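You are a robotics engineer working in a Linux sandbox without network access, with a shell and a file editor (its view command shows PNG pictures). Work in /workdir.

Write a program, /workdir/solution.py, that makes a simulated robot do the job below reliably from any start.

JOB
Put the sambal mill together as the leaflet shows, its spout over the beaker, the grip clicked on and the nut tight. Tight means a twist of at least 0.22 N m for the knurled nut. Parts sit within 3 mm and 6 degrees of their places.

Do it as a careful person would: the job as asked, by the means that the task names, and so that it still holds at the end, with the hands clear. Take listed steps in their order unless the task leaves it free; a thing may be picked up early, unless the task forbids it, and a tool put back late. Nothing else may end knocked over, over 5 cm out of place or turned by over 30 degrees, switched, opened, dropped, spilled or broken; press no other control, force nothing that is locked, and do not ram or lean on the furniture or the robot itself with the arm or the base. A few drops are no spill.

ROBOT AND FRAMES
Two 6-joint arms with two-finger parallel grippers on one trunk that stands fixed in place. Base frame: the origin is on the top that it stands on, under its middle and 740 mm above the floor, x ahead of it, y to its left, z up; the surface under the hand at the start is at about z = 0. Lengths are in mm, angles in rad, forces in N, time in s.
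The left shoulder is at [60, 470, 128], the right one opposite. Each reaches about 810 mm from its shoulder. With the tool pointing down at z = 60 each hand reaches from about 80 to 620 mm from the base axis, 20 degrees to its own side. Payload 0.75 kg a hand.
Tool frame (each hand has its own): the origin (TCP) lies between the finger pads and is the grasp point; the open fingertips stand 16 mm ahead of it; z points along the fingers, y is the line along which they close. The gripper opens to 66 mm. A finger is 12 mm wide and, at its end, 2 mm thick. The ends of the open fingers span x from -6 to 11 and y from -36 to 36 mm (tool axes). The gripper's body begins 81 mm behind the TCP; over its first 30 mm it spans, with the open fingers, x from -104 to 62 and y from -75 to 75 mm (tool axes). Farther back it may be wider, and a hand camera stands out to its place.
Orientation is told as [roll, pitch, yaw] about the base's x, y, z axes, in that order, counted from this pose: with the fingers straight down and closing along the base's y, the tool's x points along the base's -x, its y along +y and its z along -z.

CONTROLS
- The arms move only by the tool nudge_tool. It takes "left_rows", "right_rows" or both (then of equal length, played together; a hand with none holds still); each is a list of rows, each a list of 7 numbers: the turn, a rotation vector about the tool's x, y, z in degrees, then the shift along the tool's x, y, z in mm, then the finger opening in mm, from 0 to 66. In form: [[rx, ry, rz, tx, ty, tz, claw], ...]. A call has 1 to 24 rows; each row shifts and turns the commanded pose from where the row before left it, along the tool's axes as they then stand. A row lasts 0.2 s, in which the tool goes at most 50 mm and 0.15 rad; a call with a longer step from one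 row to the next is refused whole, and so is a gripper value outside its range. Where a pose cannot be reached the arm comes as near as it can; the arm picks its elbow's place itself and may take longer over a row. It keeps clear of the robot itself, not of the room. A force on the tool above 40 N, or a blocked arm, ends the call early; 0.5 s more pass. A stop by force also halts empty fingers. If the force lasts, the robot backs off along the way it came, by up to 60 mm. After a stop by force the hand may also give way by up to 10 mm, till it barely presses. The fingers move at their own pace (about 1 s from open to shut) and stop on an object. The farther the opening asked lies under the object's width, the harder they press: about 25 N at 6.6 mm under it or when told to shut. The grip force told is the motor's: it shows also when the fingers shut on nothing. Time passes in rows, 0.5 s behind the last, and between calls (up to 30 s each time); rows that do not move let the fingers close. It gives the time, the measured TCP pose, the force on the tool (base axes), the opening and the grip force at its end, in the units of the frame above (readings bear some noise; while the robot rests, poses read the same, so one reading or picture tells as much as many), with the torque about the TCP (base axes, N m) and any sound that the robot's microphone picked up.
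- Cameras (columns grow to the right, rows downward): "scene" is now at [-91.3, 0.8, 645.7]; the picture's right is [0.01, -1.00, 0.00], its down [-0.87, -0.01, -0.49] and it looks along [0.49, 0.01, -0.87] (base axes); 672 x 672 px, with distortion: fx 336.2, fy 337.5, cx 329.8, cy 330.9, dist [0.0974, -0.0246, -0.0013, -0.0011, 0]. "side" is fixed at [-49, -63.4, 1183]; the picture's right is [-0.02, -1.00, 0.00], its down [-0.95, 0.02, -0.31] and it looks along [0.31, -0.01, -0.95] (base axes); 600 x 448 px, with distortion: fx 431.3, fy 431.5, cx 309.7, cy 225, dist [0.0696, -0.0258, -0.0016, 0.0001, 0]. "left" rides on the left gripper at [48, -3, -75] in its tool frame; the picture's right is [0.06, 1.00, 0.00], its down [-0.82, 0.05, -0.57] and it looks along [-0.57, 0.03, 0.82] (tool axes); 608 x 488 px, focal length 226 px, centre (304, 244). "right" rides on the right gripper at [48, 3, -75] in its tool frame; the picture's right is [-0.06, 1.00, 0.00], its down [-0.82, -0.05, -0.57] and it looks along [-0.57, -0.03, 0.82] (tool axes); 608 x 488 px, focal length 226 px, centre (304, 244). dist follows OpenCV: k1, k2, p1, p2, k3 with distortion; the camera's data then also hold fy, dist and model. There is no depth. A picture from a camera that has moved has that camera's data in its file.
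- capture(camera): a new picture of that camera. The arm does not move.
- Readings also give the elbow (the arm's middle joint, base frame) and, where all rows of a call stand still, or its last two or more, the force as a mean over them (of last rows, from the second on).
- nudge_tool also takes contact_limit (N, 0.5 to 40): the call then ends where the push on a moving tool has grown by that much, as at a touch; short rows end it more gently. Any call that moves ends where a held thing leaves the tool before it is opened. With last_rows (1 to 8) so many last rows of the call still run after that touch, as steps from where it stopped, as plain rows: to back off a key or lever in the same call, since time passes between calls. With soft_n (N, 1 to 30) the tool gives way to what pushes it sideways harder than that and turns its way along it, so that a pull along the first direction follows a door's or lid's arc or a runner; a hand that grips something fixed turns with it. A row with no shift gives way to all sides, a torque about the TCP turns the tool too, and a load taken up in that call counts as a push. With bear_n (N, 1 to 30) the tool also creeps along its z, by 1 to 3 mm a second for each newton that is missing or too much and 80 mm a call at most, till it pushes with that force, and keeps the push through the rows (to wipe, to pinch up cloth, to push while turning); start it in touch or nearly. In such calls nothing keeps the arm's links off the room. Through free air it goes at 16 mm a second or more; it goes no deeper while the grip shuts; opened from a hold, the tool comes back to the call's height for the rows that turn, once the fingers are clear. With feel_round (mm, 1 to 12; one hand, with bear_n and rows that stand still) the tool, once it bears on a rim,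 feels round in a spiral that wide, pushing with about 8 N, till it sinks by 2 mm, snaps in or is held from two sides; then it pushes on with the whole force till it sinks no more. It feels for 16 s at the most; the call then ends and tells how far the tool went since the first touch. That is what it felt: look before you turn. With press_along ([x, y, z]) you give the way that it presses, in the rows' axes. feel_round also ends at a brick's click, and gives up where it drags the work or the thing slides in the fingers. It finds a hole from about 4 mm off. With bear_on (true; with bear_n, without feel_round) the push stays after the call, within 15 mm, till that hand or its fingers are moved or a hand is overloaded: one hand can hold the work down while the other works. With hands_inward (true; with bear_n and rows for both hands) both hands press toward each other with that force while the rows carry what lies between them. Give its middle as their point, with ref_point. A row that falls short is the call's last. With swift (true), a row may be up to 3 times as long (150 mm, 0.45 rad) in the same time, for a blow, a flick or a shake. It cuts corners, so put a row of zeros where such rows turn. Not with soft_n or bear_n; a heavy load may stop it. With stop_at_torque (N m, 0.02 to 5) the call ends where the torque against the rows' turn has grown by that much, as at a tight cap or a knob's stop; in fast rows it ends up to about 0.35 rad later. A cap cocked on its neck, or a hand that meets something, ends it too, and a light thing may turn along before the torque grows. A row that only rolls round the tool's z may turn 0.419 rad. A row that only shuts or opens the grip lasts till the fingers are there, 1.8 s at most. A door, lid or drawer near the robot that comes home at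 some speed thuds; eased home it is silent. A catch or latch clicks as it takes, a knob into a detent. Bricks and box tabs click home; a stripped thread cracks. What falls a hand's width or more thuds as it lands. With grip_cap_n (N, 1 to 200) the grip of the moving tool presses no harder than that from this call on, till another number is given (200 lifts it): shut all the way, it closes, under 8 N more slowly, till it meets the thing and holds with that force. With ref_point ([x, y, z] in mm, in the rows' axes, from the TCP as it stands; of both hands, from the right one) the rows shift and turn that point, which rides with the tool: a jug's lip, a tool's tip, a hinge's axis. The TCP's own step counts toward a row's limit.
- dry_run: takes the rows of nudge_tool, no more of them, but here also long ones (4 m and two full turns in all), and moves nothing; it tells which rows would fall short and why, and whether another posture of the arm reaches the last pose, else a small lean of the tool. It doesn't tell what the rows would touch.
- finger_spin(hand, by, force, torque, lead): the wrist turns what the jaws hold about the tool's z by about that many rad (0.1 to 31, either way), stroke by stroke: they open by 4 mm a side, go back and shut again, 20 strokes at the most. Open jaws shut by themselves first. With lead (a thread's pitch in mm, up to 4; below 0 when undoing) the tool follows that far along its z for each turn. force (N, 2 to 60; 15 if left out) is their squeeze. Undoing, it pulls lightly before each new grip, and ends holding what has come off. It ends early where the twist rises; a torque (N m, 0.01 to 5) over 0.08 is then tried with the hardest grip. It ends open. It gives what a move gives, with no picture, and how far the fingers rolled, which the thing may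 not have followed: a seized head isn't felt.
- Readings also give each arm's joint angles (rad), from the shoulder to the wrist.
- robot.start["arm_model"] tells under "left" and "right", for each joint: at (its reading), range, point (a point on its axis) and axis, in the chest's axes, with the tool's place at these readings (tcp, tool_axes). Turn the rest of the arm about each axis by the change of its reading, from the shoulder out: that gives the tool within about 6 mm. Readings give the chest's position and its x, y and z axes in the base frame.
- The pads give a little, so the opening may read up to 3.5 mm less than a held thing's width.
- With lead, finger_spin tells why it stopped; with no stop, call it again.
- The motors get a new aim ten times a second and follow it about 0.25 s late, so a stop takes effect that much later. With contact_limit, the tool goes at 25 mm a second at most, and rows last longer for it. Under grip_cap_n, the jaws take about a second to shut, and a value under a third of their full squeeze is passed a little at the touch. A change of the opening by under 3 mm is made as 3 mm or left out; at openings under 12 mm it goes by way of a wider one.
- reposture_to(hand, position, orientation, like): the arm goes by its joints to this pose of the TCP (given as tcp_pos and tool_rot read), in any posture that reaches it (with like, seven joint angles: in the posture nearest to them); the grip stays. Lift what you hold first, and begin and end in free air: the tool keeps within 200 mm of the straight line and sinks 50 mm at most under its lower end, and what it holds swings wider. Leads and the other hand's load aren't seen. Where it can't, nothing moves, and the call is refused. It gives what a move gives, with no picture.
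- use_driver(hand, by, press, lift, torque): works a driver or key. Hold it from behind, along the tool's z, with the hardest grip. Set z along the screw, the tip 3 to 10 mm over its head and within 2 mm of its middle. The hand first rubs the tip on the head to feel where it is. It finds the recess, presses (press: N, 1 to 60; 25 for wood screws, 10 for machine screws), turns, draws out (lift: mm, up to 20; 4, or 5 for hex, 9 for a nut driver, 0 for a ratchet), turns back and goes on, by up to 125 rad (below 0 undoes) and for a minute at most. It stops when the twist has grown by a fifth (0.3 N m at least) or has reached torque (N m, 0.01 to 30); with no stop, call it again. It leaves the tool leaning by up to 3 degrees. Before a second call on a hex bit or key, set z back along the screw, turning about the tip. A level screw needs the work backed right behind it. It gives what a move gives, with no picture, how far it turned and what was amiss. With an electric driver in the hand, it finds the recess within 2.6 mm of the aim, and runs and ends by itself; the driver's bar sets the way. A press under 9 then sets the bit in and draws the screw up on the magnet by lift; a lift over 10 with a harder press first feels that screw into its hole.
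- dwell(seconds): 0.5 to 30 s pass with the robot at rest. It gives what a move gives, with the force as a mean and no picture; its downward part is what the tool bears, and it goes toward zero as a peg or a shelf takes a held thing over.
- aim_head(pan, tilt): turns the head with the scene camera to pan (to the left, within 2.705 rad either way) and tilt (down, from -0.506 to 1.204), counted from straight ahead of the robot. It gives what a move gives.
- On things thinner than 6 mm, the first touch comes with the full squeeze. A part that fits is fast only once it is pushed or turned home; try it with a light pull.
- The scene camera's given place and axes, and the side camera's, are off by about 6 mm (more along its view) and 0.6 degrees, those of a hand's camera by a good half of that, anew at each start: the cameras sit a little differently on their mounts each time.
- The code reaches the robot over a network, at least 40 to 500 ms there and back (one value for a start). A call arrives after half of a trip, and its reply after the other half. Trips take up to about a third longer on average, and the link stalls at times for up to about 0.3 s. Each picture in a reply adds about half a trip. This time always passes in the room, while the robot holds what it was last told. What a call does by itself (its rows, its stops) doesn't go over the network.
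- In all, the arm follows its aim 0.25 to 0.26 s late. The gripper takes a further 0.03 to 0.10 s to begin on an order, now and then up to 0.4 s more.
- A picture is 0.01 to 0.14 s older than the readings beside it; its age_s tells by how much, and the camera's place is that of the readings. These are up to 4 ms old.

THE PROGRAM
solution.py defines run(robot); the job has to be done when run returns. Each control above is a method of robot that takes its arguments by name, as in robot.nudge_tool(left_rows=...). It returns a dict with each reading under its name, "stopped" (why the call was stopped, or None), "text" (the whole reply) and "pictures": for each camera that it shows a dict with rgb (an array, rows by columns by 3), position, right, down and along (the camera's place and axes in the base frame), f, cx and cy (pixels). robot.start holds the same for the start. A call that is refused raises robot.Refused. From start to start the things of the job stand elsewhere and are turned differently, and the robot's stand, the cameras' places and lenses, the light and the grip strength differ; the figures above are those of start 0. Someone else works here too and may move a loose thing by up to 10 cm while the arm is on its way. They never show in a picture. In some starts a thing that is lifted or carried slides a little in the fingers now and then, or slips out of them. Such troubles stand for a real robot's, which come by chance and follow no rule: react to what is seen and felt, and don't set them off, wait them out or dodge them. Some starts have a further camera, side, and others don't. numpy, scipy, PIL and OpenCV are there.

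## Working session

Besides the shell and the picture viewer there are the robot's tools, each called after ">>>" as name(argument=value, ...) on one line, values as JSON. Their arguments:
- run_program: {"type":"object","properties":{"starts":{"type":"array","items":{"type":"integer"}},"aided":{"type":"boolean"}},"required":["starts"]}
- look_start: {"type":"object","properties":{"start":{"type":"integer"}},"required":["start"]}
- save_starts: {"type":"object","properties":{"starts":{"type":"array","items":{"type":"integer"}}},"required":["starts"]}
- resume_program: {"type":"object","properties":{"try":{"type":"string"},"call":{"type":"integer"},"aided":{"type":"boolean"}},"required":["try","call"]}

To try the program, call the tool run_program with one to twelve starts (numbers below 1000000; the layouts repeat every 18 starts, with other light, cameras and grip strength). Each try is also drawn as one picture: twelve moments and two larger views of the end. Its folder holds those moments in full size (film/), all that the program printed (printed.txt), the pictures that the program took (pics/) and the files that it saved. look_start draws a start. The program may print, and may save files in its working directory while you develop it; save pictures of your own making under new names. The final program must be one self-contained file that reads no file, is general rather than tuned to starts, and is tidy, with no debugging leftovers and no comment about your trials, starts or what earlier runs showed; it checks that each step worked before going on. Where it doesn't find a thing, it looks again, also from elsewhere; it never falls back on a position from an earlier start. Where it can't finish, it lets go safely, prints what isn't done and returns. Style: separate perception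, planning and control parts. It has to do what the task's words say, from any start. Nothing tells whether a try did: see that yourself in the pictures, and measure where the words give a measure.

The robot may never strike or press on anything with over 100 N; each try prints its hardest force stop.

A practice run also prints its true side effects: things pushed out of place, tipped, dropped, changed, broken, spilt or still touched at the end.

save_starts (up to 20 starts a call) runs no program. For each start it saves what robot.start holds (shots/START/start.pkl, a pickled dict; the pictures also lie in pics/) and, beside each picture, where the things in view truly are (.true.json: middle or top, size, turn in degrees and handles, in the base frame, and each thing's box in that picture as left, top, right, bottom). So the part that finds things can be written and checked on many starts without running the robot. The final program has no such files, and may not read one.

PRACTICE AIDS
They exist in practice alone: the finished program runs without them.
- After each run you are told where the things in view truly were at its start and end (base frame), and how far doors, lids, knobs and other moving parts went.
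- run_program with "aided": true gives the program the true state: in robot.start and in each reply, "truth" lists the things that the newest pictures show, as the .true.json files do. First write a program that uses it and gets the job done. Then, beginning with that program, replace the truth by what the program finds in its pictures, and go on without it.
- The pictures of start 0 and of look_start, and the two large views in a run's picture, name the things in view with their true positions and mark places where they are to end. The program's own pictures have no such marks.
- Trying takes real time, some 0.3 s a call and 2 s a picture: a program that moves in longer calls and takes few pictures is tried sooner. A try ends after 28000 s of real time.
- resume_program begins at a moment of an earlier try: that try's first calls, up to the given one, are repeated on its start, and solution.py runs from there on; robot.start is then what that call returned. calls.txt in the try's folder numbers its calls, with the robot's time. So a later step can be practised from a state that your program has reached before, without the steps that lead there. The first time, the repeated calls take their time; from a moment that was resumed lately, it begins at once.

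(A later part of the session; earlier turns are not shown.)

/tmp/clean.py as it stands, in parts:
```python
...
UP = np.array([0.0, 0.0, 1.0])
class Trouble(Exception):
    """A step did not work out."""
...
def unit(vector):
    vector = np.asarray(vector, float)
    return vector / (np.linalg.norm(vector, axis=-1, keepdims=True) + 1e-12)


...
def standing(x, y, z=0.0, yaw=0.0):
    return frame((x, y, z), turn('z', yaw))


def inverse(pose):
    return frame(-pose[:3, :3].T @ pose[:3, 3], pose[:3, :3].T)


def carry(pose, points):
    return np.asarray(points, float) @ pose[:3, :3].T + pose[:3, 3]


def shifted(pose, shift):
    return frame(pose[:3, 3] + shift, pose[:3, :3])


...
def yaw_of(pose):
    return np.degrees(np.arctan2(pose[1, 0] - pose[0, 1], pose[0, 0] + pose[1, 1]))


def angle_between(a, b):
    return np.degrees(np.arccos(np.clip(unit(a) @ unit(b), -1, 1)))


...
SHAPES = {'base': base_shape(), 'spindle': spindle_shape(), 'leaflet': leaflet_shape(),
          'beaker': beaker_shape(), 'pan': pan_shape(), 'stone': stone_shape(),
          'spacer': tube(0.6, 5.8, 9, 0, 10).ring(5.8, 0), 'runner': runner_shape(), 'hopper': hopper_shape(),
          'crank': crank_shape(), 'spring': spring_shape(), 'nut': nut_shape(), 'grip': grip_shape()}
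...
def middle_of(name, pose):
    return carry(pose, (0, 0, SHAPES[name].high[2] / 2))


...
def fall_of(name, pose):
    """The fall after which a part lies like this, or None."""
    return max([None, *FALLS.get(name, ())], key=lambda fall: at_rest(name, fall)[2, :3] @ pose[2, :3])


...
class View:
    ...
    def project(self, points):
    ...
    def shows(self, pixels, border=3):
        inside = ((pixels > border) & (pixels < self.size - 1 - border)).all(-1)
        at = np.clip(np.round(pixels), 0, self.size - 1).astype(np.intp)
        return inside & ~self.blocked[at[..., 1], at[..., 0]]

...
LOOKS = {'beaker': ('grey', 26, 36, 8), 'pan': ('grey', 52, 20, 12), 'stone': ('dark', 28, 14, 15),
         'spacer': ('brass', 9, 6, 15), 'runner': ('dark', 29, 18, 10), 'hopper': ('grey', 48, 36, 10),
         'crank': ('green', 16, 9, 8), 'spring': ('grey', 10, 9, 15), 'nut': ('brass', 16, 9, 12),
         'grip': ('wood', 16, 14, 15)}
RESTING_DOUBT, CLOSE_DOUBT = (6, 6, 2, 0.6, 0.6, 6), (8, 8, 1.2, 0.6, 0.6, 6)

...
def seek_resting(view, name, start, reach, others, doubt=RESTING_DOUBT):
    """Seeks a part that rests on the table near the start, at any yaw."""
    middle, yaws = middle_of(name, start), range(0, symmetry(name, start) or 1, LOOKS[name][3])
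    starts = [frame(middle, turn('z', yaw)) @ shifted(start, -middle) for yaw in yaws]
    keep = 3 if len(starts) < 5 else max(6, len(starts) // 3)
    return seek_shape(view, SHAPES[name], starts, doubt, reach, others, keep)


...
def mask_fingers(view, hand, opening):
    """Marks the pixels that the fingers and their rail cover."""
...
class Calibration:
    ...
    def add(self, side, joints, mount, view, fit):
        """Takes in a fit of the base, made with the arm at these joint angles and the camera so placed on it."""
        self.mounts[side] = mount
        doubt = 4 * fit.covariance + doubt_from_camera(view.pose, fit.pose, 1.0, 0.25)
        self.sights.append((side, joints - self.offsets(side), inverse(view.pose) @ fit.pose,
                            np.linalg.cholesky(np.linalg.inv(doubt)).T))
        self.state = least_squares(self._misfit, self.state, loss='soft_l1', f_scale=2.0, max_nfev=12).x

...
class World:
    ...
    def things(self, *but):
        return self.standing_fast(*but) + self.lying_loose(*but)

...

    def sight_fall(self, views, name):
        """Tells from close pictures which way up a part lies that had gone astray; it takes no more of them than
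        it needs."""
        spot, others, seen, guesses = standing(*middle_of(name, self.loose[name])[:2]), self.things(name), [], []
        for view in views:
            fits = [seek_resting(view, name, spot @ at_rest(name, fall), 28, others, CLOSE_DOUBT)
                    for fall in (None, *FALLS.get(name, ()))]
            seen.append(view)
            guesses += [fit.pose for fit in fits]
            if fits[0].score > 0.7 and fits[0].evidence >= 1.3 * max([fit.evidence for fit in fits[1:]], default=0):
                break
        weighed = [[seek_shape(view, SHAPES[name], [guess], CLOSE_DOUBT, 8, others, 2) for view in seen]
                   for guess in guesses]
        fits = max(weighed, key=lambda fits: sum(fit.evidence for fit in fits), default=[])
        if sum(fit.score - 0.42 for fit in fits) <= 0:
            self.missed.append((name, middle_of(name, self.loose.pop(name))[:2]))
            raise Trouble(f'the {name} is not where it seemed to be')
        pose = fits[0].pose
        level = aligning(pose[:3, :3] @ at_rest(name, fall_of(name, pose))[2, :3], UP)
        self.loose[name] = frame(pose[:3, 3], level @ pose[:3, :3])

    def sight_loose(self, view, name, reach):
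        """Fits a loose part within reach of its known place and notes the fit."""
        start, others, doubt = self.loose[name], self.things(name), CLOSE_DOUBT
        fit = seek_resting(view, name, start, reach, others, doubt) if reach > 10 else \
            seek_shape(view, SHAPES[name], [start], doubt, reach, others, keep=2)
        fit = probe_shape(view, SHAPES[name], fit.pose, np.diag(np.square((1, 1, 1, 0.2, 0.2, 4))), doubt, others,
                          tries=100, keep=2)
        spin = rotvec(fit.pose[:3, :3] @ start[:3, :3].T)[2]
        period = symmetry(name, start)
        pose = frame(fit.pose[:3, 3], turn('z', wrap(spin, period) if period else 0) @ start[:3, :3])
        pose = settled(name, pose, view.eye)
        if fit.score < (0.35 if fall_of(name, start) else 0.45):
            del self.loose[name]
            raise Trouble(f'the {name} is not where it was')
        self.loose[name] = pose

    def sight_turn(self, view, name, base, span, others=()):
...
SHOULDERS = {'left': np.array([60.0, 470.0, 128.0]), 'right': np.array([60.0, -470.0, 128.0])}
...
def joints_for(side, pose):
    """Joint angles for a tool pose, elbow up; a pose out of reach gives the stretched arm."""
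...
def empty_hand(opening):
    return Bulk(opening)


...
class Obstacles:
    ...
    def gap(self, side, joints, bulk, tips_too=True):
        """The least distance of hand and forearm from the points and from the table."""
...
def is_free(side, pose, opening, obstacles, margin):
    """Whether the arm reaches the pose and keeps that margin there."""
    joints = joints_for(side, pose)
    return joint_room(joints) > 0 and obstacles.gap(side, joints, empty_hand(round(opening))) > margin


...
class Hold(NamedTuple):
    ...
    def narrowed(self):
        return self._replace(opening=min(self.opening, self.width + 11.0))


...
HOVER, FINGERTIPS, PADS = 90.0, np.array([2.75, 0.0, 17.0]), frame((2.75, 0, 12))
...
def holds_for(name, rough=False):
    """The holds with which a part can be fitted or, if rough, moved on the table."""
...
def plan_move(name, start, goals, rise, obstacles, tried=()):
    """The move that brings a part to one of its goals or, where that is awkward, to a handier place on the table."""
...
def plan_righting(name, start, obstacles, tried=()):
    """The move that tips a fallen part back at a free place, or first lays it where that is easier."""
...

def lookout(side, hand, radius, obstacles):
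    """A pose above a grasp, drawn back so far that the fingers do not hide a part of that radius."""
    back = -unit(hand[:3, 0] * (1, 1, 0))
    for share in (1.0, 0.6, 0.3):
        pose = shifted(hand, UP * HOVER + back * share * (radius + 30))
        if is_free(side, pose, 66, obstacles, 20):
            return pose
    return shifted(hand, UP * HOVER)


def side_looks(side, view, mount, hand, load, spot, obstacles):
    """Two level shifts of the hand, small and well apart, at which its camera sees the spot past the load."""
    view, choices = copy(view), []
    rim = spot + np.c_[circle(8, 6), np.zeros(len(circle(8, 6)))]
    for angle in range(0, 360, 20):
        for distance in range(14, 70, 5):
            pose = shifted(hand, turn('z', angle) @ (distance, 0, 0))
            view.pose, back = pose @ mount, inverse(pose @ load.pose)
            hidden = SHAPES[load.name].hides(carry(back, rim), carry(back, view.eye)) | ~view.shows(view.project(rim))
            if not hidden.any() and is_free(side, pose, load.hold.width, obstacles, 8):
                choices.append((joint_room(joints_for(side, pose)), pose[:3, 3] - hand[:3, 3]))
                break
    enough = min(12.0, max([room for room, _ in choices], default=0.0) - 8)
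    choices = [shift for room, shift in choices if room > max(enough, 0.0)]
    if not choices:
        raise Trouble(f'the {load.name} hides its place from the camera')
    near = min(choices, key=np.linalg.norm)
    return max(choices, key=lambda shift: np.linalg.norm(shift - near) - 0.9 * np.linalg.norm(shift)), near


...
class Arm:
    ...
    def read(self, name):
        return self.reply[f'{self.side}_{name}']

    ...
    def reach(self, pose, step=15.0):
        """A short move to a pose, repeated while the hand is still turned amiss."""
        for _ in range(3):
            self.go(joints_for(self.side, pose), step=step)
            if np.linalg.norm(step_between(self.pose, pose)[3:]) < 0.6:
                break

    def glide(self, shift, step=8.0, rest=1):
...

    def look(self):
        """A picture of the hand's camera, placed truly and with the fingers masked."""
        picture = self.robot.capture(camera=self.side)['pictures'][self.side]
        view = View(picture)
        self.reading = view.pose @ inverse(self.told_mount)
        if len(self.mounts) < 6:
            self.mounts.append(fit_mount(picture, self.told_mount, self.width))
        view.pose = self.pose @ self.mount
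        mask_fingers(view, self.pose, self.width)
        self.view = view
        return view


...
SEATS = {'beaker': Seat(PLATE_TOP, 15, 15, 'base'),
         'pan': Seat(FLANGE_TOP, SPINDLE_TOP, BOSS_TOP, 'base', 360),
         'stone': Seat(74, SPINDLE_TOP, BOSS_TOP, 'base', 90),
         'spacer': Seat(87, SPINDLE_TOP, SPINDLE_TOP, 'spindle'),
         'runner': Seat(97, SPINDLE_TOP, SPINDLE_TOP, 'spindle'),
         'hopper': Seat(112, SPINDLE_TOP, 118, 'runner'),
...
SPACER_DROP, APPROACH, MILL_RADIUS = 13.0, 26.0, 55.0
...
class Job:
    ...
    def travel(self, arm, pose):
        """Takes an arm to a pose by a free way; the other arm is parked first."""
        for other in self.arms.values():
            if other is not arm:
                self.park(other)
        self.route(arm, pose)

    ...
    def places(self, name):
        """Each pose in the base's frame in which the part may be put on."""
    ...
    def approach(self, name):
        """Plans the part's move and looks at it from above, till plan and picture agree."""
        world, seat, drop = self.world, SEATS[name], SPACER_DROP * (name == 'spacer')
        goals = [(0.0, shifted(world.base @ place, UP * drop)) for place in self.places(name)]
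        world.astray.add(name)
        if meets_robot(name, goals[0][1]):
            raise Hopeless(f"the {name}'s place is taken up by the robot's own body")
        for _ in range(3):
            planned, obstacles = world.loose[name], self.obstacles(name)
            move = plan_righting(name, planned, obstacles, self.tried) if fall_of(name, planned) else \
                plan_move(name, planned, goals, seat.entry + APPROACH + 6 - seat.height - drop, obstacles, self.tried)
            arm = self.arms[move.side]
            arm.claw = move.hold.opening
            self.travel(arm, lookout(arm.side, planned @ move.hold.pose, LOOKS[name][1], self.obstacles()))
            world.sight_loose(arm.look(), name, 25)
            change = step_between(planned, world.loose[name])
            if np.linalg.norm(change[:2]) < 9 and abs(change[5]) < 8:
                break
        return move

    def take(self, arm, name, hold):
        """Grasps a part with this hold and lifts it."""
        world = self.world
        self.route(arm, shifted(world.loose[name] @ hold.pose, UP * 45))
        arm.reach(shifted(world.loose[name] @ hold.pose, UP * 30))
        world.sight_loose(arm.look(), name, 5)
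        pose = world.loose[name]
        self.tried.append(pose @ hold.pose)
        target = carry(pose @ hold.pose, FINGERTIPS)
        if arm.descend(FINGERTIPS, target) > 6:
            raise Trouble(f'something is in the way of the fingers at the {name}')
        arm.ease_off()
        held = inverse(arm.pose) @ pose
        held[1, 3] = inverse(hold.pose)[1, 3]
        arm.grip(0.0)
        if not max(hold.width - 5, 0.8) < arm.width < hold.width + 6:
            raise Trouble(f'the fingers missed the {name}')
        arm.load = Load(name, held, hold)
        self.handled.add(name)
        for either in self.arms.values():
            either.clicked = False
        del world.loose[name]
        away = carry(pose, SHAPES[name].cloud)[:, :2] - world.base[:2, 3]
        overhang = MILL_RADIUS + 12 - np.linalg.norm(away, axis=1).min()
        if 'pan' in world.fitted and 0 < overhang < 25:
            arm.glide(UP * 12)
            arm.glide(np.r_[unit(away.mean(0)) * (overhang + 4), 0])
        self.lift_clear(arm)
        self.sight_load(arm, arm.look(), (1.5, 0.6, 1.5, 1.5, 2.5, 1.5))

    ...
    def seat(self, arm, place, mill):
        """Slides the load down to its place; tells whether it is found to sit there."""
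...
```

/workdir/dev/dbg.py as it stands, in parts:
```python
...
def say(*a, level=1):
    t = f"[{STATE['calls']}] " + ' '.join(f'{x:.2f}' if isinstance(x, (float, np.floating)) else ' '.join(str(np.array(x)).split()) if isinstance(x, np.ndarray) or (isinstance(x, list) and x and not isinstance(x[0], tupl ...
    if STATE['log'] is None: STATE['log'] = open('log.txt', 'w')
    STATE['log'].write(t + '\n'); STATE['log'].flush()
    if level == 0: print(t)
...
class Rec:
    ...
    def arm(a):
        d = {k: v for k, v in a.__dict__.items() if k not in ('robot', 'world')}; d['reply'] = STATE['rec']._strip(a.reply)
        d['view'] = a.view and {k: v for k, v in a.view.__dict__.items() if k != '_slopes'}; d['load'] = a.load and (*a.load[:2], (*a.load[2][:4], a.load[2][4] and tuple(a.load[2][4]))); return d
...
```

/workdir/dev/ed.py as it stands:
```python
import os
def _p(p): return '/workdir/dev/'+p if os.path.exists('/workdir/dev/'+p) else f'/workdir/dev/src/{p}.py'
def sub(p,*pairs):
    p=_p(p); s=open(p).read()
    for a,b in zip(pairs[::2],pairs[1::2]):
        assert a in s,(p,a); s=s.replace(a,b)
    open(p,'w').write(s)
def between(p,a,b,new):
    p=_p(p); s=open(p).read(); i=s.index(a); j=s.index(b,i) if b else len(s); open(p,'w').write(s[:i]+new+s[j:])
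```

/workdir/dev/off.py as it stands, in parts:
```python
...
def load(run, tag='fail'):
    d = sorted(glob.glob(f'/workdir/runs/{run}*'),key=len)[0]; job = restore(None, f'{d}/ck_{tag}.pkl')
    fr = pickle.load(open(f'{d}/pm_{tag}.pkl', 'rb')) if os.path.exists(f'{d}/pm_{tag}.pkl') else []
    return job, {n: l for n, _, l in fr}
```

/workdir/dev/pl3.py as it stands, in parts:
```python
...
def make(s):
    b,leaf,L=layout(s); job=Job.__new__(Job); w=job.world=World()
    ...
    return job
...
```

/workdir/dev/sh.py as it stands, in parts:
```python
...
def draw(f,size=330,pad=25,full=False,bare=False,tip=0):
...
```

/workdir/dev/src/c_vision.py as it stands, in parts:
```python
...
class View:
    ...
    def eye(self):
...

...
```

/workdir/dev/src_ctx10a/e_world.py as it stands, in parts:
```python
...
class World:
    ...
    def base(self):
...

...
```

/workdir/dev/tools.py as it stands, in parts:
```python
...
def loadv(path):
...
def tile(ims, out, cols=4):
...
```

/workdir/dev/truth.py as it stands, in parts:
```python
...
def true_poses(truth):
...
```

```bash
cd /workdir/dev; grep -n "runner\|FALL\|WEIGH" ../runs/048_start64/log.txt | grep -v "Trouble\|raise\|File" | cut -c1-200 | sed -n 5,40p; echo; grep -n "beaker\|FALL\|WEIGH" ../runs/048_start59/log.txt | grep -v "Trouble\|raise\|File" | cut -c1-200 | head -40; cat sh.py
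```

```text
112:[75] FALL pan [0.33] [10.99]
114:[78] FALL pan [0.67] [134.92]
115:[78] WEIGHED [ 38.22 -185.82 58.53]
138:[82]   seen runner 0.81 [ 390. -315.62 -1.33]
143:[84] FALL pan [0.85] [793.49]
144:[84] WEIGHED [793.52]
218:[145]   seen runner 0.81 [ 389.98 -315.58 -1.29]
292:[205]   seen runner 0.81 [ 390. -315.57 -1.26]
359:[260]   seen runner 0.81 [ 390. -315.59 -1.23]
361:[260] plan runner right 1.27 False [ 44.18 11.23 118.93 -42.36 58.88 117.48] [ 65.25 24.62 97.02 -42.35 50.64 90.66] (25, 46, 0.0) None
363:[262] part runner 0.00 0.00 [0. 0. 0. 0. 0. 0.] [8. 8. 1.2]
364:[262] TROUBLE the runner is not where it was
383:[266]   seen runner 0.81 [ 389.31 -315.31 -0.68]
386:[269] FALL runner [0.85 0.31] [397.97 3.34]
387:[269] WEIGHED [397.46 3.08]
388:[269] plan runner right 1.27 False [ 43.47 11.63 117.8 -41.49 59.89 116.86] [ 65.25 24.62 97.02 -42.35 50.64 90.66] (25, 46, 0.0) None
390:[272] part runner 0.00 0.00 [ 0. 0. -0. 0. 0. 0.] [8. 8. 1.2]
391:[272] TROUBLE the runner is not where it was
410:[276]   seen runner 0.81 [ 389.3 -315.33 -0.68]
413:[278] FALL runner [0.85 0.3 ] [399.34 1.99]
414:[278] WEIGHED [396.09 0.73]
415:[278] plan runner right 1.27 False [ 43.57 11.75 117.75 -41.57 59.74 116.8 ] [ 65.25 24.62 97.02 -42.35 50.64 90.66] (25, 46, 0.0) None
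417:[281] part runner 0.00 0.00 [ 0. 0. -0. 0. 0. 0.] [8. 8. 1.2]
418:[281] TROUBLE the runner is not where it was
437:[285]   seen runner 0.81 [ 389.36 -315.37 -0.69]
440:[287] FALL runner [0.87 0.32] [389.56 8.72]
441:[287] WEIGHED [387.07 12.51]
442:[287] plan runner right 1.27 False [ 43.12 11.14 118.23 -41.78 59.39 116.1 ] [ 65.25 24.62 97.02 -42.35 50.64 90.66] (25, 46, 0.0) None
444:[289] part runner 0.00 0.00 [ 0.11 -0.19 -1.12 0. 0. 0. ] [8. 8. 1.2]
445:[289] TROUBLE the runner is not where it was
464:[293]   seen runner 0.81 [ 389.01 -315.1 -0.33]
467:[295] FALL runner [0.88 0.31] [392.66 3.25]
468:[295] WEIGHED [394.9 6.24]
469:[295] plan runner right 1.27 False [ 43. 10.84 118.75 -42.18 58.67 115.57] [ 65.25 24.62 97.02 -42.35 50.64 90.66] (25, 46, 0.0) None
471:[297] part runner 0.00 0.00 [ 0.08 -0.14 -0.79 0. 0. 0. ] [8. 8. 1.2]
472:[297] TROUBLE the runner is not where it was

23:[26]   seen beaker 0.77 [327.36 424.59 -0.87]
33:[26] plan beaker left 0.45 True [-28.3 5.84 128.6 27.45 62.62 45.23] [-83.16 21.29 102.07 34.19 50.94 91.03] (52.5, 66, 0.0) None
35:[28] part beaker 0.44 702.24 [-3.62 1.85 -0.02 0. 0. 0. ] [0.19 0.29 0.43]
36:[28] TROUBLE the beaker is not where it was
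52:[32]   seen beaker 0.78 [327.38 424.54 -0.83]
63:[34] FALL beaker [0.5 0.31] [123.33 2.58]
65:[36] FALL beaker [0.68 0.61] [231.83 172.95]
67:[38] FALL beaker [0.55 0.37] [152.63 38.31]
68:[38] WEIGHED [509.69 -0.12 510.73 103.31 508.66 -63.61]
69:[38] plan beaker left 0.45 True [-28.53 5.43 129.64 27.83 62.15 44.61] [-83.16 21.29 102.07 34.19 50.94 91.03] (52.5, 66, 0.0) None
71:[40] part beaker 0.44 678.35 [0.14 0.02 1.2 0. 0. 0. ] [0.2 0.29 0.46]
72:[40] TROUBLE the beaker is not where it was
88:[44]   seen beaker 0.78 [327.39 424.54 -0.85]
99:[46] FALL beaker [0.52 0.39] [135.53 28.81]
101:[48] FALL beaker [0.64 0.53] [207.9 127.38]
103:[50] FALL beaker [0.57 0.41] [165.08 41.42]
104:[50] WEIGHED [512.55 -71.97 513.22 73.04 510.36 13.71]
105:[50] plan beaker left 0.45 True [-28.45 5.44 129.6 27.75 62.24 44.5 ] [-83.16 21.29 102.07 34.19 50.94 91.03] (52.5, 66, 0.0) None
107:[52] part beaker 0.42 671.18 [ 0.27 -0.13 1.1 0. 0. 0. ] [0.21 0.29 0.48]
108:[52] TROUBLE the beaker is not where it was
124:[56]   seen beaker 0.77 [327.33 424.56 -0.84]
135:[59] FALL beaker [0.53 0.29] [145.5 -5.73]
137:[61] FALL beaker [0.69 0.6 ] [226.91 168.11]
139:[64] FALL beaker [0.64 0.61] [196.75 164.4 ]
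140:[64] WEIGHED [571.15 57.52 569.9 47.21 575.11 74.32]
141:[64] plan beaker left 0.45 True [-28.6 5.4 129.58 27.73 62.3 44.51] [-83.16 21.29 102.07 34.19 50.94 91.03] (52.5, 66, 0.0) None
143:[67] part beaker 0.44 669.26 [0.13 0.5 0.8 0. 0. 0. ] [0.21 0.31 0.46]
144:[67] TROUBLE the beaker is not where it was
160:[71]   seen beaker 0.78 [327.35 424.56 -0.85]
171:[73] FALL beaker [0.59 0.38] [183.42 39.45]
173:[75] FALL beaker [0.58 0.38] [172.68 43.54]
175:[77] FALL beaker [0.62 0.42] [192.09 66.15]
176:[77] WEIGHED [547.71 41.94 547.25 -62.85 549. -28.97]
177:[77] plan beaker left 0.45 True [-28.43 5.31 129.73 27.9 62.11 44.76] [-83.16 21.29 102.07 34.19 50.94 91.03] (52.5, 66, 0.0) None
179:[79] part beaker 0.45 677.13 [ 0.06 -0.77 0.91 0. 0. 0. ] [0.2 0.28 0.45]
182:[82] part beaker 0.63 941.22 [ 0.06 -0.01 0. 0. 0. 0. ] [0.12 0.14 0.13]
193:[93] held beaker 0.75 945.45 [-0.19 0.26 -0.16 -0. 0.08 0. ]
197:[96] held beaker 0.67 949.97 [-0.24 0.05 0.25 -0.1 0.55 -0. ]
214:[108] held beaker 0.68 950.15 [-0.26 0.08 0.12 0.07 0.43 -0. ]
215:[109] SEAT beaker 1.18 [ 0.49 -0.9 1.19 -0.32 0.09 -0.48]
from tools import *
def draw(f,size=330,pad=25,full=False,bare=False,tip=0):
    d=pickle.load(open(f,'rb')); pic=d['pic']; v=loadv(pic); v.pose=d['cam']; v.blocked=np.unpackbits(d['blocked']).reshape(v.blocked.shape)>0
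    it=[(SHAPES[d['name']],d['pose'])] if d['name']!='mill' else [(SHAPES[n],d['pose']@p) for n,p in d['fitted'].items()]; box=(60,0,548,488) if full else None
    if tip and d['name']=='mill': c=v.project(carry(d['pose'],UP*SPINDLE_TOP)).astype(int); box=(*(c-tip),*(c+tip))
    if bare:
        p=v.project(carry(d['pose'],it[0][0].cloud)); box=box or (*np.maximum(p.min(0)-pad,0).astype(int),*np.minimum(p.max(0)+pad,v.size).astype(int)); it=[]
    return overlay(v,it,others=[(SHAPES[n],p) for n,p in d['others']],size=size,pad=pad,box=box,text=os.path.basename(f)[:-4])
if __name__=='__main__':
    run=sorted(glob.glob(f'/workdir/runs/{sys.argv[1]}*'),key=len)[0]; a=sys.argv[2:]; o={k:eval(v) for k,v in (x.split('=') for x in a if '=' in x)}; a=[x for x in a if '=' not in x]; cols=o.pop('cols',4)
    fs=sorted(glob.glob(run+'/fits/*.pkl')); sel=[]
    for x in a:
        if '-' in x: lo,hi=map(int,x.split('-')); sel+=[f for f in fs if lo<=int(os.path.basename(f)[:4])<=hi]
        else: n,_,k=x.partition('_'); sel+=[f for f in fs if os.path.basename(f).startswith(f'{int(n):04d}_{k}')]
    if 'only' in o: k=o.pop('only'); sel=[f for f in sel if k in f]
    tile([draw(f,**o) for f in sel],'/workdir/v/a.png',cols)
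```

```bash
cd /workdir/dev; python - <<'E'
from sh import *
a=[draw(glob.glob('/workdir/runs/048_start64/fits/0262_0*')[0],size=450,full=True),draw(glob.glob('/workdir/runs/048_start59/fits/0028_0*')[0],size=450,pad=40),draw(glob.glob('/workdir/runs/048_start59/fits/0028_0*')[0],size=450,pad=40,bare=True)]
tile(a,'/workdir/v/a.png',3)
E
```

```text
(no output)
```

View /workdir/v/a.png

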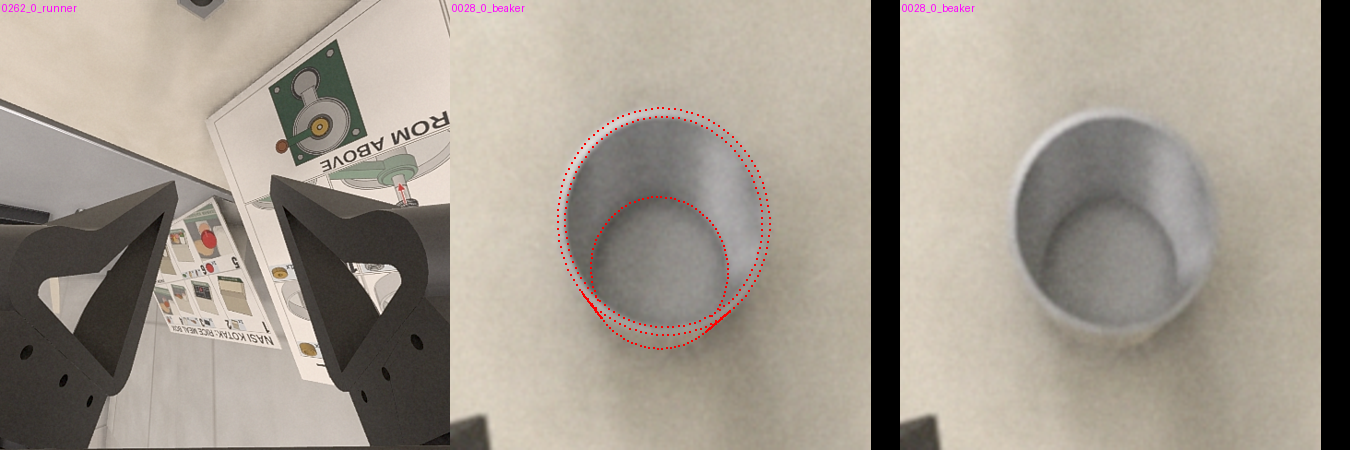

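```bash
cd /workdir/dev; grep -n "def true_poses" -A14 tools.py; cat > q8.py <<'E'
from tools import *
import collections,re
G=collections.defaultdict(list); B=[]
for run in sorted(glob.glob('/workdir/runs/04[478]_start*')):
    txt=open(run+'/log.txt').read()
    for c,n,sc,ln in re.findall(r'\[(\d+)\] part (\w+) (\S+) (\S+)',txt):
        f=sorted(glob.glob(run+f'/fits/{int(c):04d}_*_{n}.pkl'))[-1]; d=pickle.load(open(f,'rb')); T=true_poses(d['truth'] or [])
        e=np.linalg.norm((middle_of(n,T[n])-middle_of(n,d['pose']))[:2]) if n in T else 99
        (G[n].append((float(sc),float(ln),run[14:]+':'+c)) if e<5 else B.append((n,float(sc),float(ln),round(e),run[14:]+':'+c)))
for n,g in G.items(): g.sort(); print(n,len(g),'median',g[len(g)//2][0],[(a,c) for a,b,c in g[:4]],'minlen',min(b for a,b,c in g))
for b in sorted(B,key=lambda b:-b[1])[:40]: print(b)
E
python q8.py
```

```text
beaker 57 median 0.75 [(0.44, '048_start71:28'), (0.47, '048_start71:41'), (0.47, '047_start47:47'), (0.5, '047_start47:29')] minlen 646.85
pan 42 median 0.73 [(0.55, '047_start45:71'), (0.55, '044_start34:70'), (0.61, '044_start42:70'), (0.61, '044_start34:73')] minlen 819.62
stone 58 median 0.9 [(0.71, '044_start17:132'), (0.72, '047_start45:128'), (0.75, '044_start17:129'), (0.78, '048_start62:134')] minlen 393.11
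runner 75 median 0.84 [(0.0, '048_start64:272'), (0.0, '048_start64:281'), (0.0, '048_start64:289'), (0.0, '048_start64:297')] minlen 0.0
hopper 50 median 0.84 [(0.62, '048_start68:309'), (0.64, '044_start17:342'), (0.64, '048_start71:324'), (0.65, '047_start46:365')] minlen 1005.48
crank 61 median 0.82 [(0.46, '047_start43:375'), (0.62, '048_start68:373'), (0.64, '047_start46:426'), (0.65, '047_start43:372')] minlen 647.21
spring 43 median 0.8 [(0.53, '044_start17:493'), (0.6, '048_start71:438'), (0.63, '047_start47:441'), (0.63, '048_start62:425')] minlen 204.16
nut 50 median 0.97 [(0.82, '047_start50:546'), (0.85, '048_start68:481'), (0.86, '047_start50:500'), (0.87, '047_start50:549')] minlen 219.4
grip 78 median 0.73 [(0.46, '047_start43:795'), (0.52, '048_start68:858'), (0.53, '047_start43:792'), (0.56, '047_start44:807')] minlen 119.16
spacer 40 median 0.97 [(0.82, '044_start34:186'), (0.86, '048_start62:192'), (0.87, '048_start69:191'), (0.87, '047_start46:210')] minlen 161.77
('nut', 0.99, 339.27, 6, '047_start50:593')
('nut', 0.99, 256.47, 7, '048_start59:526')
('nut', 0.99, 312.47, 7, '048_start59:529')
('nut', 0.99, 312.0, 6, '048_start66:476')
('nut', 0.99, 254.26, 7, '048_start67:493')
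('nut', 0.99, 302.23, 7, '048_start67:496')
('nut', 0.98, 230.94, 7, '044_start31:483')
('nut', 0.98, 245.66, 8, '044_start31:486')
('spacer', 0.98, 252.08, 7, '044_start38:196')
('spacer', 0.98, 235.1, 6, '044_start41:192')
('spacer', 0.98, 244.13, 6, '044_start5:200')
('nut', 0.98, 312.38, 5, '047_start48:491')
('spacer', 0.98, 250.0, 7, '047_start56:193')
('nut', 0.98, 304.37, 6, '048_start61:496')
('nut', 0.98, 259.23, 7, '048_start66:473')
('grip', 0.98, 157.65, 5, '048_start67:808')
('grip', 0.97, 169.59, 7, '044_start31:842')
('nut', 0.97, 227.5, 8, '044_start37:482')
('nut', 0.97, 315.55, 8, '044_start37:485')
('spacer', 0.97, 165.94, 7, '044_start38:193')
('nut', 0.97, 243.28, 8, '044_start5:487')
('spacer', 0.97, 174.41, 5, '047_start50:191')
('spacer', 0.97, 263.87, 5, '047_start50:194')
('nut', 0.97, 274.5, 7, '047_start55:479')
('nut', 0.97, 293.02, 8, '047_start55:482')
('spacer', 0.97, 163.57, 7, '047_start56:189')
('spacer', 0.97, 240.47, 8, '048_start61:213')
('nut', 0.97, 261.2, 7, '048_start61:493')
('spacer', 0.96, 170.37, 9, '044_start31:191')
('spacer', 0.96, 172.52, 9, '044_start31:204')
('spacer', 0.96, 251.2, 9, '044_start31:207')
('spacer', 0.96, 160.38, 5, '044_start41:189')
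('nut', 0.96, 235.43, 9, '044_start5:484')
('spacer', 0.96, 165.95, 7, '047_start43:194')
('spacer', 0.96, 244.58, 7, '047_start43:197')
('nut', 0.96, 265.04, 6, '047_start48:488')
('hopper', 0.96, 1219.5, 7, '048_start59:356')
('spacer', 0.96, 163.53, 8, '048_start61:210')
('spacer', 0.96, 242.89, 6, '048_start63:208')
('stone', 0.96, 436.17, 5, '048_start64:150')
```

```bash
cd /workdir/dev; sed -i 's/if e<5 else/if e<14 else/' q8.py; python q8.py
```

```text
beaker 77 median 0.74 [(0.42, '048_start59:52'), (0.44, '048_start59:67'), (0.44, '048_start71:28'), (0.44, '048_start59:40')] minlen 646.85
pan 72 median 0.74 [(0.55, '047_start45:71'), (0.55, '044_start34:70'), (0.58, '048_start67:71'), (0.58, '047_start46:89')] minlen 819.62
stone 71 median 0.89 [(0.71, '044_start17:132'), (0.72, '047_start45:128'), (0.75, '044_start17:129'), (0.76, '048_start59:182')] minlen 392.14
spacer 71 median 0.96 [(0.82, '044_start34:186'), (0.86, '048_start62:192'), (0.87, '048_start69:191'), (0.87, '047_start46:210')] minlen 159.75
runner 97 median 0.84 [(0.0, '048_start64:262'), (0.0, '048_start64:272'), (0.0, '048_start64:281'), (0.0, '048_start64:289')] minlen 0.0
hopper 72 median 0.84 [(0.62, '048_start68:309'), (0.64, '044_start17:342'), (0.64, '048_start71:324'), (0.65, '044_start17:339')] minlen 1005.48
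crank 78 median 0.82 [(0.46, '047_start43:375'), (0.62, '048_start68:373'), (0.64, '047_start46:426'), (0.65, '047_start43:372')] minlen 643.16
spring 69 median 0.82 [(0.53, '044_start17:493'), (0.6, '048_start71:438'), (0.63, '047_start47:441'), (0.63, '048_start62:425')] minlen 204.16
nut 74 median 0.97 [(0.82, '047_start50:546'), (0.85, '048_start68:481'), (0.86, '047_start50:500'), (0.87, '047_start43:480')] minlen 219.4
grip 105 median 0.73 [(0.46, '047_start43:795'), (0.52, '048_start68:858'), (0.53, '047_start43:792'), (0.56, '047_start44:807')] minlen 119.16
('crank', 0.26, 803.6, 39, '047_start56:406')
('runner', 0.22, 713.21, 63, '048_start70:245')
('pan', 0.04, 1334.66, 58, '047_start48:74')
('runner', 0.04, 671.28, 57, '047_start55:238')
('spacer', 0.02, 257.71, 71, '044_start31:194')
('spring', 0.02, 327.5, 65, '044_start37:426')
('hopper', 0.02, 1164.73, 64, '044_start39:315')
('stone', 0.02, 456.51, 102, '044_start5:130')
('pan', 0.02, 1255.07, 73, '048_start61:75')
('beaker', 0.02, 849.15, 99, '048_start63:31')
('hopper', 0.02, 1232.77, 64, '048_start67:315')
('hopper', 0.01, 1196.03, 54, '044_start38:319')
('beaker', 0.01, 882.31, 82, '047_start47:32')
('runner', 0.0, 0.0, 161, '044_start17:329')
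```

```bash
cd /workdir/dev; wc -l /tmp/pl3b.txt; grep FAIL /tmp/pl3b.txt | sed 's/ [a-z]*:[lr][0-9]*>\?//g'; cat > q9.py <<'E'
from tools import *
import collections,re
TW={'pan':'hopper','hopper':'pan','stone':'runner','runner':'stone'}; G=collections.defaultdict(list)
for run in sorted(glob.glob('/workdir/runs/048_start*')):
    txt=open(run+'/log.txt').read(); done=set()
    for c,n,sc,ln in re.findall(r'\[(\d+)\] part (\w+) (\S+) (\S+)',txt):
        if n not in TW or n in done or float(sc)<0.3: continue
        done.add(n); f=sorted(glob.glob(run+f'/fits/{int(c):04d}_*_{n}.pkl'))[-1]; d=pickle.load(open(f,'rb'))
        v=loadv(d['pic']); v.pose=d['cam']; v.blocked=np.unpackbits(d['blocked']).reshape(v.blocked.shape)>0
        fit=seek_resting(v,TW[n],standing(*d['pose'][:2,3]),15,[],CLOSE_DOUBT)
        G[n].append(f'{float(sc):.2f}/{(float(sc)-.3)*float(ln):.0f}:{fit.score:.2f}/{fit.evidence:.0f}')
for n in G: print(n,*G[n])
E
python q9.py
```

```text
22 /tmp/pl3b.txt
pan 0.67/635:0.43/220 0.77/556:0.61/366 0.69/511:0.44/188 0.67/536:0.51/325 0.72/625:0.46/254 0.81/762:0.54/365 0.79/784:0.53/359 0.58/402:0.38/121 0.85/866:0.53/336 0.65/534:0.51/319 0.64/531:0.50/305 0.70/341:0.54/236
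stone 0.85/225:0.39/70 0.96/266:0.41/90 0.91/245:0.39/72 0.83/224:0.35/43 0.87/235:0.36/53 0.93/247:0.39/71 0.98/278:0.42/99 0.89/237:0.37/56 0.94/252:0.39/69 0.88/234:0.38/65 0.92/248:0.38/62 0.79/200:0.33/23
runner 0.86/396:0.73/157 0.80/346:0.66/133 0.83/404:0.76/174 0.84/385:0.73/159 0.86/426:0.73/169 0.85/385:0.72/154 0.82/392:0.76/177 0.91/445:0.75/152 0.88/438:0.72/164 0.84/415:0.69/156 0.87/407:0.71/153
hopper 0.92/662:0.71/404 0.80/503:0.62/298 0.86/763:0.59/372 0.90/681:0.69/401 0.86/864:0.62/449 0.87/701:0.63/360 0.90/826:0.63/430 0.62/361:0.44/145 0.87/835:0.61/433 0.90/841:0.67/486 0.67/394:0.49/188
```

```bash
cd /workdir/dev; python - <<'E'
from ed import *
sub('d_survey',"""RESTING_DOUBT, CLOSE_DOUBT =""","""TWINS = {'pan': 'hopper', 'stone': 'runner'}  # parts that may be taken for each other from afar
RESTING_DOUBT, CLOSE_DOUBT =""")
sub('e_world',"""        if sum(fit.score - 0.42 for fit in fits) <= 0:
            self.missed.append((name, middle_of(name, self.loose.pop(name))[:2]))
            raise Trouble(f'the {name} is not where it seemed to be')
        pose = fits[0].pose
""","""        if sum(fit.score - 0.36 for fit in fits) <= 0:
            self.rule_out(name)
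        self.tell_from_twin(name, *max(zip(seen, fits), key=lambda sight: sight[1].evidence))
        pose = fits[0].pose
""",
"""    def sight_fall(self, views, name):""",'''    def rule_out(self, name):
        """Notes for later searches that a part is not at the place where it seemed to be."""
        self.missed.append((name, middle_of(name, self.loose.pop(name))[:2]))
        raise Trouble(f'the {name} is not where it seemed to be')

    def tell_from_twin(self, name, view, fit):
        """Makes sure that a fit in a close picture has found the part and not its twin."""
        if name in TWINS and not fall_of(name, fit.pose):
            twin = TWINS[name]
            rival = seek_resting(view, twin, standing(*fit.pose[:2, 3]), 15, self.things(name, twin), CLOSE_DOUBT)
            say('twin', name, fit.evidence, rival.evidence)
            if rival.evidence > fit.evidence:
                self.loose[twin], self.merits[twin] = standing(*rival.pose[:2, 3], 0, yaw_of(rival.pose)), 0.0
                self.rule_out(name)

    def sight_fall(self, views, name):''',
"""        if fit.score < (0.35 if fall_of(name, start) else 0.45):
            del self.loose[name]
            raise Trouble(f'the {name} is not where it was')
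        self.loose[name] = pose
""","""        if fit.score < 0.34:
            del self.loose[name]
            raise Trouble(f'the {name} is not where it was')
        self.loose[name] = pose
        if reach > 10:
            self.tell_from_twin(name, view, fit)
""")
between('h_grasps',"def lookout(","def side_looks",'''def lookout(side, hand, radius, shown, obstacles):
    """A pose above a grasp, drawn back or forward till the camera has a good sight of a part of that radius;
    shown gives the share of the part that is in sight from a pose."""
    above, back = shifted(hand, UP * HOVER), -unit(hand[:3, 0] * (1, 1, 0)) * (radius + 30)
    poses = [shifted(above, back * share) for share in (1.0, 0.6, 0.3, 0.0, -0.4, -0.8)]
    return max([pose for pose in poses if is_free(side, pose, 66, obstacles, 20)] + [above],
               key=lambda pose: min(shown(pose), 0.95))


''')
sub('k_arm',"""    def look(self):
""",'''    def would_show(self, points, hand):
        """The share of the points that the camera would have well in sight with the hand at that pose."""
        view = copy(self.view)
        view.pose = hand @ self.mount
        mask_fingers(view, hand, self.claw)
        return view.shows(view.project(points), 20).mean()

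    def look(self):
''')
sub('m_job',"""        for _ in range(3):
            planned, obstacles = world.loose[name], self.obstacles(name)
            move = plan_righting(name, planned, obstacles, self.tried) if fall_of(name, planned) else \\
                plan_move(name, planned, goals, seat.entry + APPROACH + 6 - seat.height - drop, obstacles, self.tried)
""","""        for tried in [self.tried.copy()] * 3:
            planned, obstacles = world.loose[name], self.obstacles(name)
            move = plan_righting(name, planned, obstacles, tried) if fall_of(name, planned) else \\
                plan_move(name, planned, goals, seat.entry + APPROACH + 6 - seat.height - drop, obstacles, tried)
""","""            arm = self.arms[move.side]
            arm.claw = move.hold.opening
            self.travel(arm, lookout(arm.side, planned @ move.hold.pose, LOOKS[name][1], self.obstacles()))
""","""            arm, hand = self.arms[move.side], planned @ move.hold.pose
            arm.claw, self.tried = move.hold.opening, tried + [hand]
            shown = partial(arm.would_show, carry(planned, SHAPES[name].cloud))
            self.travel(arm, lookout(arm.side, hand, LOOKS[name][1], shown, self.obstacles()))
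""","""        self.tried.append(pose @ hold.pose)
        target""","""        target""")
sub('m_job',"""        for tried in [self.tried.copy()] * 3:
""","""        tried = self.tried
        for _ in range(3):
""")
E
python final.py /tmp/clean.py; wc -l /tmp/pl3b.txt; grep FAIL /tmp/pl3b.txt | sed 's/ [a-z]*:[lr][0-9]*>\?//g'
```

```text
unused: []
undefined: []
2355 lines
33 /tmp/pl3b.txt
```

```bash
cd /workdir/dev; sed -i 's/fit.score - 0.36 for fit/fit.score - 0.42 for fit/' src/e_world.py; cat > pl4.py <<'E'
exec(open('/workdir/dev/pl3.py').read().replace("__name__=='__main__'","False"))
def upto(s,name):
    job=make(s); w=job.world
    for n,seat in SEATS.items():
        fall=SPACER_DROP*(n=='spacer'); goals=[(0.0,shifted(w.base@p,UP*fall)) for p in job.places(n)]
        if n==name: return job,goals,seat.entry+APPROACH+6-seat.height-fall
        for k in range(4):
            m=plan_move(n,w.loose[n],goals,seat.entry+APPROACH+6-seat.height-fall,job.obstacles(n)); w.loose[n]=m.goal
            if m.final: break
        w.fitted[n]=inverse(w.base)@shifted(m.goal,-UP*fall); w.loose.pop(n)
if __name__=='__main__':
  for a in sys.argv[1:]:
    s,n=a.split(':'); job,goals,rise=upto(int(s),n); w=job.world; ob=job.obstacles(n); p=w.loose[n]
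    print(a,w.base[:2,3],middle_of(n,p),'axis',p[:3,2] if n=='grip' else p[:3,0],'crank',yaw_of(w.fitted.get('crank',np.eye(4))),'leaf',w.furniture[-1][1][:2,3])
    R=[]
    for side,h in product(SHOULDERS,holds_for(n,True)):
        way=[joints_for(side,shifted(p@h.pose,UP*l)) for l in (0,45,90)]
        room=min(map(joint_room,way)); gap=min(ob.gap(side,j,empty_hand(h.narrowed().opening),False) for j in way)
        R.append((min(room,3)+min(gap,3)/2,side,round(room),round(gap),h.width,round(angle_between((p@h.pose)[:3,2],-UP)),way[0].round()))
    for r in sorted(R,key=lambda r:-r[0])[:5]: print('   ',*r[1:])
E
python pl4.py 19:grip 78:grip 92:crank;  grep FAIL /tmp/pl3b.txt | sed 's/ [a-z]*:[lr][0-9]*>\?//g'
```

```text
19:grip [391.  30.] [530.8   -0.48  14.05] axis [0.84 0.53 0.1 ] crank 74.99999999987998 leaf [ 587.29 -247.55]
    right 15 -4 29.6 35 [ 47.  51.  54. -14.  41.  23.]
    right 11 -7 29.6 35 [  48.   51.   57.  -14.   40. -156.]
    right 6 -8 23 50 [ 49.  42.  81. -58.  16.  68.]
    right 10 -8 23 45 [  49.   42.   78.  -37.   20. -132.]
    right 20 -8 23 35 [ 48.  46.  65. -16.  36.  26.]
78:grip [391.  30.] [493.81  19.43  14.05] axis [0.93 0.35 0.1 ] crank -90.00000000015007 leaf [ 586.76 -209.69]
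    left 11 -13 48 20 [ -43.   50.   53.  -10.   59. -150.]
    left 16 -13 48 45 [ -39.   39.   83.  -53.   26. -107.]
    left 24 -14 48 35 [-41.  42.  72. -27.  37.  46.]
    left 24 -14 48 35 [ -41.   42.   74.  -28.   36. -133.]
    left 15 -14 48 50 [-39.  39.  86. -70.  25.  89.]
92:crank [341.  30.] [513.17  -1.51  18.  ] axis [ 1.   -0.04  0.  ] crank 0.0 leaf [ 494.79 -235.7 ]
    left 19 -3 34 35 [-49.  47.  64.  16.  37. -27.]
    right 11 -4 34 50 [ 52.  43.  80. -61.  21.  75.]
    right 14 -4 34 45 [  51.   43.   76.  -44.   24. -122.]
    right 15 -4 34 35 [ 53.  51.  56. -29.  49.  55.]
    right 20 -4 34 35 [  50.   46.   65.  -21.   37. -144.]
```

```bash
cd /workdir/dev; cat q6.py; for p in 035 036 037 038 039 040 041 042 044 048; do python q6.py $p; done 2>&1 | cut -c1-150; wc -l /tmp/pl3b.txt;  grep FAIL /tmp/pl3b.txt | sed 's/ [a-z]*:[lr][0-9]*>\?//g'
```

```text
import pickle,glob,sys,re
import numpy as np
for run in sorted(glob.glob('/workdir/runs/%s*'%sys.argv[1])):
    try: L=pickle.load(open(run+'/log.pkl','rb')); txt=open(run+'/log.txt').read()
    except Exception: continue
    for c,name in re.findall(r'\[(\d+)\] TROUBLE the (\w+) has slipped',txt):
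        c=int(c); key={'stone':'bed stone','runner':'runner','grip':'crank grip','crank':'crank arm'}.get(name,name)
        print(run[14:],c,name)
        for i in range(max(c-3,0),min(c+4,len(L))):
            n,kw,r=L[i]
            t=[x for x in (r.get('truth') or []) if key in x['name']]
            side='left' if 'left_rows' in kw else 'right'
            if i in (c-1,c,c+3): print('   ',i,n,len(kw.get(side+'_rows',[])),r.get(side+'_tcp_pos'),[(x['centre'],x['tilt']) for x in t])
035_start6 298 runner
    297 nudge_tool 2 [340.7, 15.7, 144.1] [([341.0, 30.0, 137.0], 0)]
    298 nudge_tool 16 [317.5, 17.7, 169.2] [([342.0, 30.0, 137.0], 0)]
    301 nudge_tool 11 [317.1, 18.8, 250.9] [([342.0, 30.0, 137.0], 0)]
037_start7 326 hopper
    325 nudge_tool 3 [266.8, -268.8, 46.3] [([306.0, -233.0, 23.0], 0)]
    326 nudge_tool 9 [265.8, -272.8, 109.1] [([302.0, -237.0, 23.0], 0)]
    329 nudge_tool 24 [296.3, -472.4, 320.4] [([302.0, -237.0, 23.0], 0)]
037_start8 46 beaker
    45 capture 0 None [([480.0, 327.0, 93.0], 2)]
    46 nudge_tool 22 [296.5, -12.0, 78.8] [([233.0, 7.0, 23.0], 1)]
    49 nudge_tool 3 [290.3, -473.6, 322.1] [([233.0, 8.0, 23.0], 0)]
037_start8 459 hopper
    458 nudge_tool 3 [418.7, -239.7, 48.2] [([455.0, -194.0, 24.0], 1)]
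    459 nudge_tool 8 [416.2, -244.2, 97.6] [([449.0, -204.0, 23.0], 0)]
    462 nudge_tool 24 [289.4, -474.9, 318.0] [([449.0, -204.0, 23.0], 0)]
042_start1 391 crank
    390 capture 0 None [([254.0, -383.0, 90.0], 1)]
    391 nudge_tool 24 [364.0, -174.4, 193.8] [([349.0, -154.0, 14.0], 90)]
    394 nudge_tool 10 [269.9, -27.6, 277.1] [([349.0, -154.0, 14.0], 90)]
042_start12 500 nut
    499 nudge_tool 3 [260.6, -252.5, 14.4] [([258.0, -243.0, 8.0], 0)]
    500 nudge_tool 8 [255.4, -255.6, 73.4] [([243.0, -244.0, 8.0], 0)]
    503 nudge_tool 3 [253.5, -256.2, 78.3] [([243.0, -244.0, 8.0], 0)]
042_start14 391 crank
    390 nudge_tool 3 [202.2, -191.9, 17.6] [([171.0, -200.0, 18.0], 0)]
    391 nudge_tool 9 [202.0, -198.4, 81.0] [([209.0, -193.0, 18.0], 0)]
    394 nudge_tool 2 [202.2, -201.5, 85.9] [([209.0, -193.0, 18.0], 0)]
042_start14 843 grip
    842 nudge_tool 3 [141.9, 44.9, 21.8] [([141.0, 46.0, 15.0], 88)]
    843 nudge_tool 7 [142.1, 47.8, 70.1] [([142.0, 55.0, 14.0], 84)]
    846 nudge_tool 2 [142.6, 51.3, 89.7] [([142.0, 55.0, 14.0], 84)]
042_start15 42 beaker
    41 capture 0 None [([211.0, 302.0, 94.0], 1)]
    42 nudge_tool 11 [189.3, 72.6, 80.0] [([224.0, 120.0, 35.0], 7)]
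    45 nudge_tool 3 [285.9, -478.4, 328.7] [([224.0, 120.0, 35.0], 7)]
042_start8 265 runner
    264 nudge_tool 8 [308.1, -206.3, 101.7] [([320.0, -203.0, 97.0], 2)]
    265 nudge_tool 3 [309.6, -204.4, 117.4] [([318.0, -198.0, 40.0], 0)]
    268 nudge_tool 24 [295.7, -465.5, 309.4] [([318.0, -198.0, 40.0], 0)]
042_start9 140 stone
    139 nudge_tool 9 [189.4, -160.9, 88.3] [([195.0, -153.0, 72.0], 1)]
    140 nudge_tool 2 [188.0, -158.9, 98.6] [([194.0, -152.0, 11.0], 0)]
    143 nudge_tool 24 [321.5, -417.5, 309.6] [([194.0, -152.0, 11.0], 0)]
044_start17 321 runner
    320 nudge_tool 5 [391.3, -38.0, 182.7] [([391.0, -20.0, 172.0], 0)]
    321 nudge_tool 5 [388.0, -48.6, 166.2] [([391.0, -20.0, 137.0], 0)]
    324 nudge_tool 11 [387.7, -48.0, 255.5] [([391.0, -20.0, 137.0], 0)]
048_start60 315 runner
    314 nudge_tool 4 [340.6, 13.7, 177.9] [([341.0, 29.0, 168.0], 0)]
    315 nudge_tool 5 [326.7, 3.6, 147.3] [([341.0, 30.0, 137.0], 0)]
    318 nudge_tool 13 [326.2, 5.3, 248.3] [([342.0, 30.0, 137.0], 0)]
048_start62 296 runner
    295 nudge_tool 4 [374.2, -31.2, 172.7] [([391.0, -21.0, 168.0], 1)]
    296 nudge_tool 13 [362.8, -35.3, 185.9] [([391.0, -20.0, 137.0], 0)]
    299 nudge_tool 9 [363.1, -36.7, 250.8] [([391.0, -20.0, 137.0], 0)]
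048_start69 376 crank
    375 nudge_tool 3 [106.8, -153.2, 17.9] [([67.0, -181.0, 18.0], 0)]
    376 nudge_tool 9 [105.0, -156.7, 74.2] [([70.0, -187.0, 18.0], 0)]
    379 nudge_tool 3 [104.1, -159.9, 85.4] [([70.0, -187.0, 18.0], 0)]
48 /tmp/pl3b.txt
```

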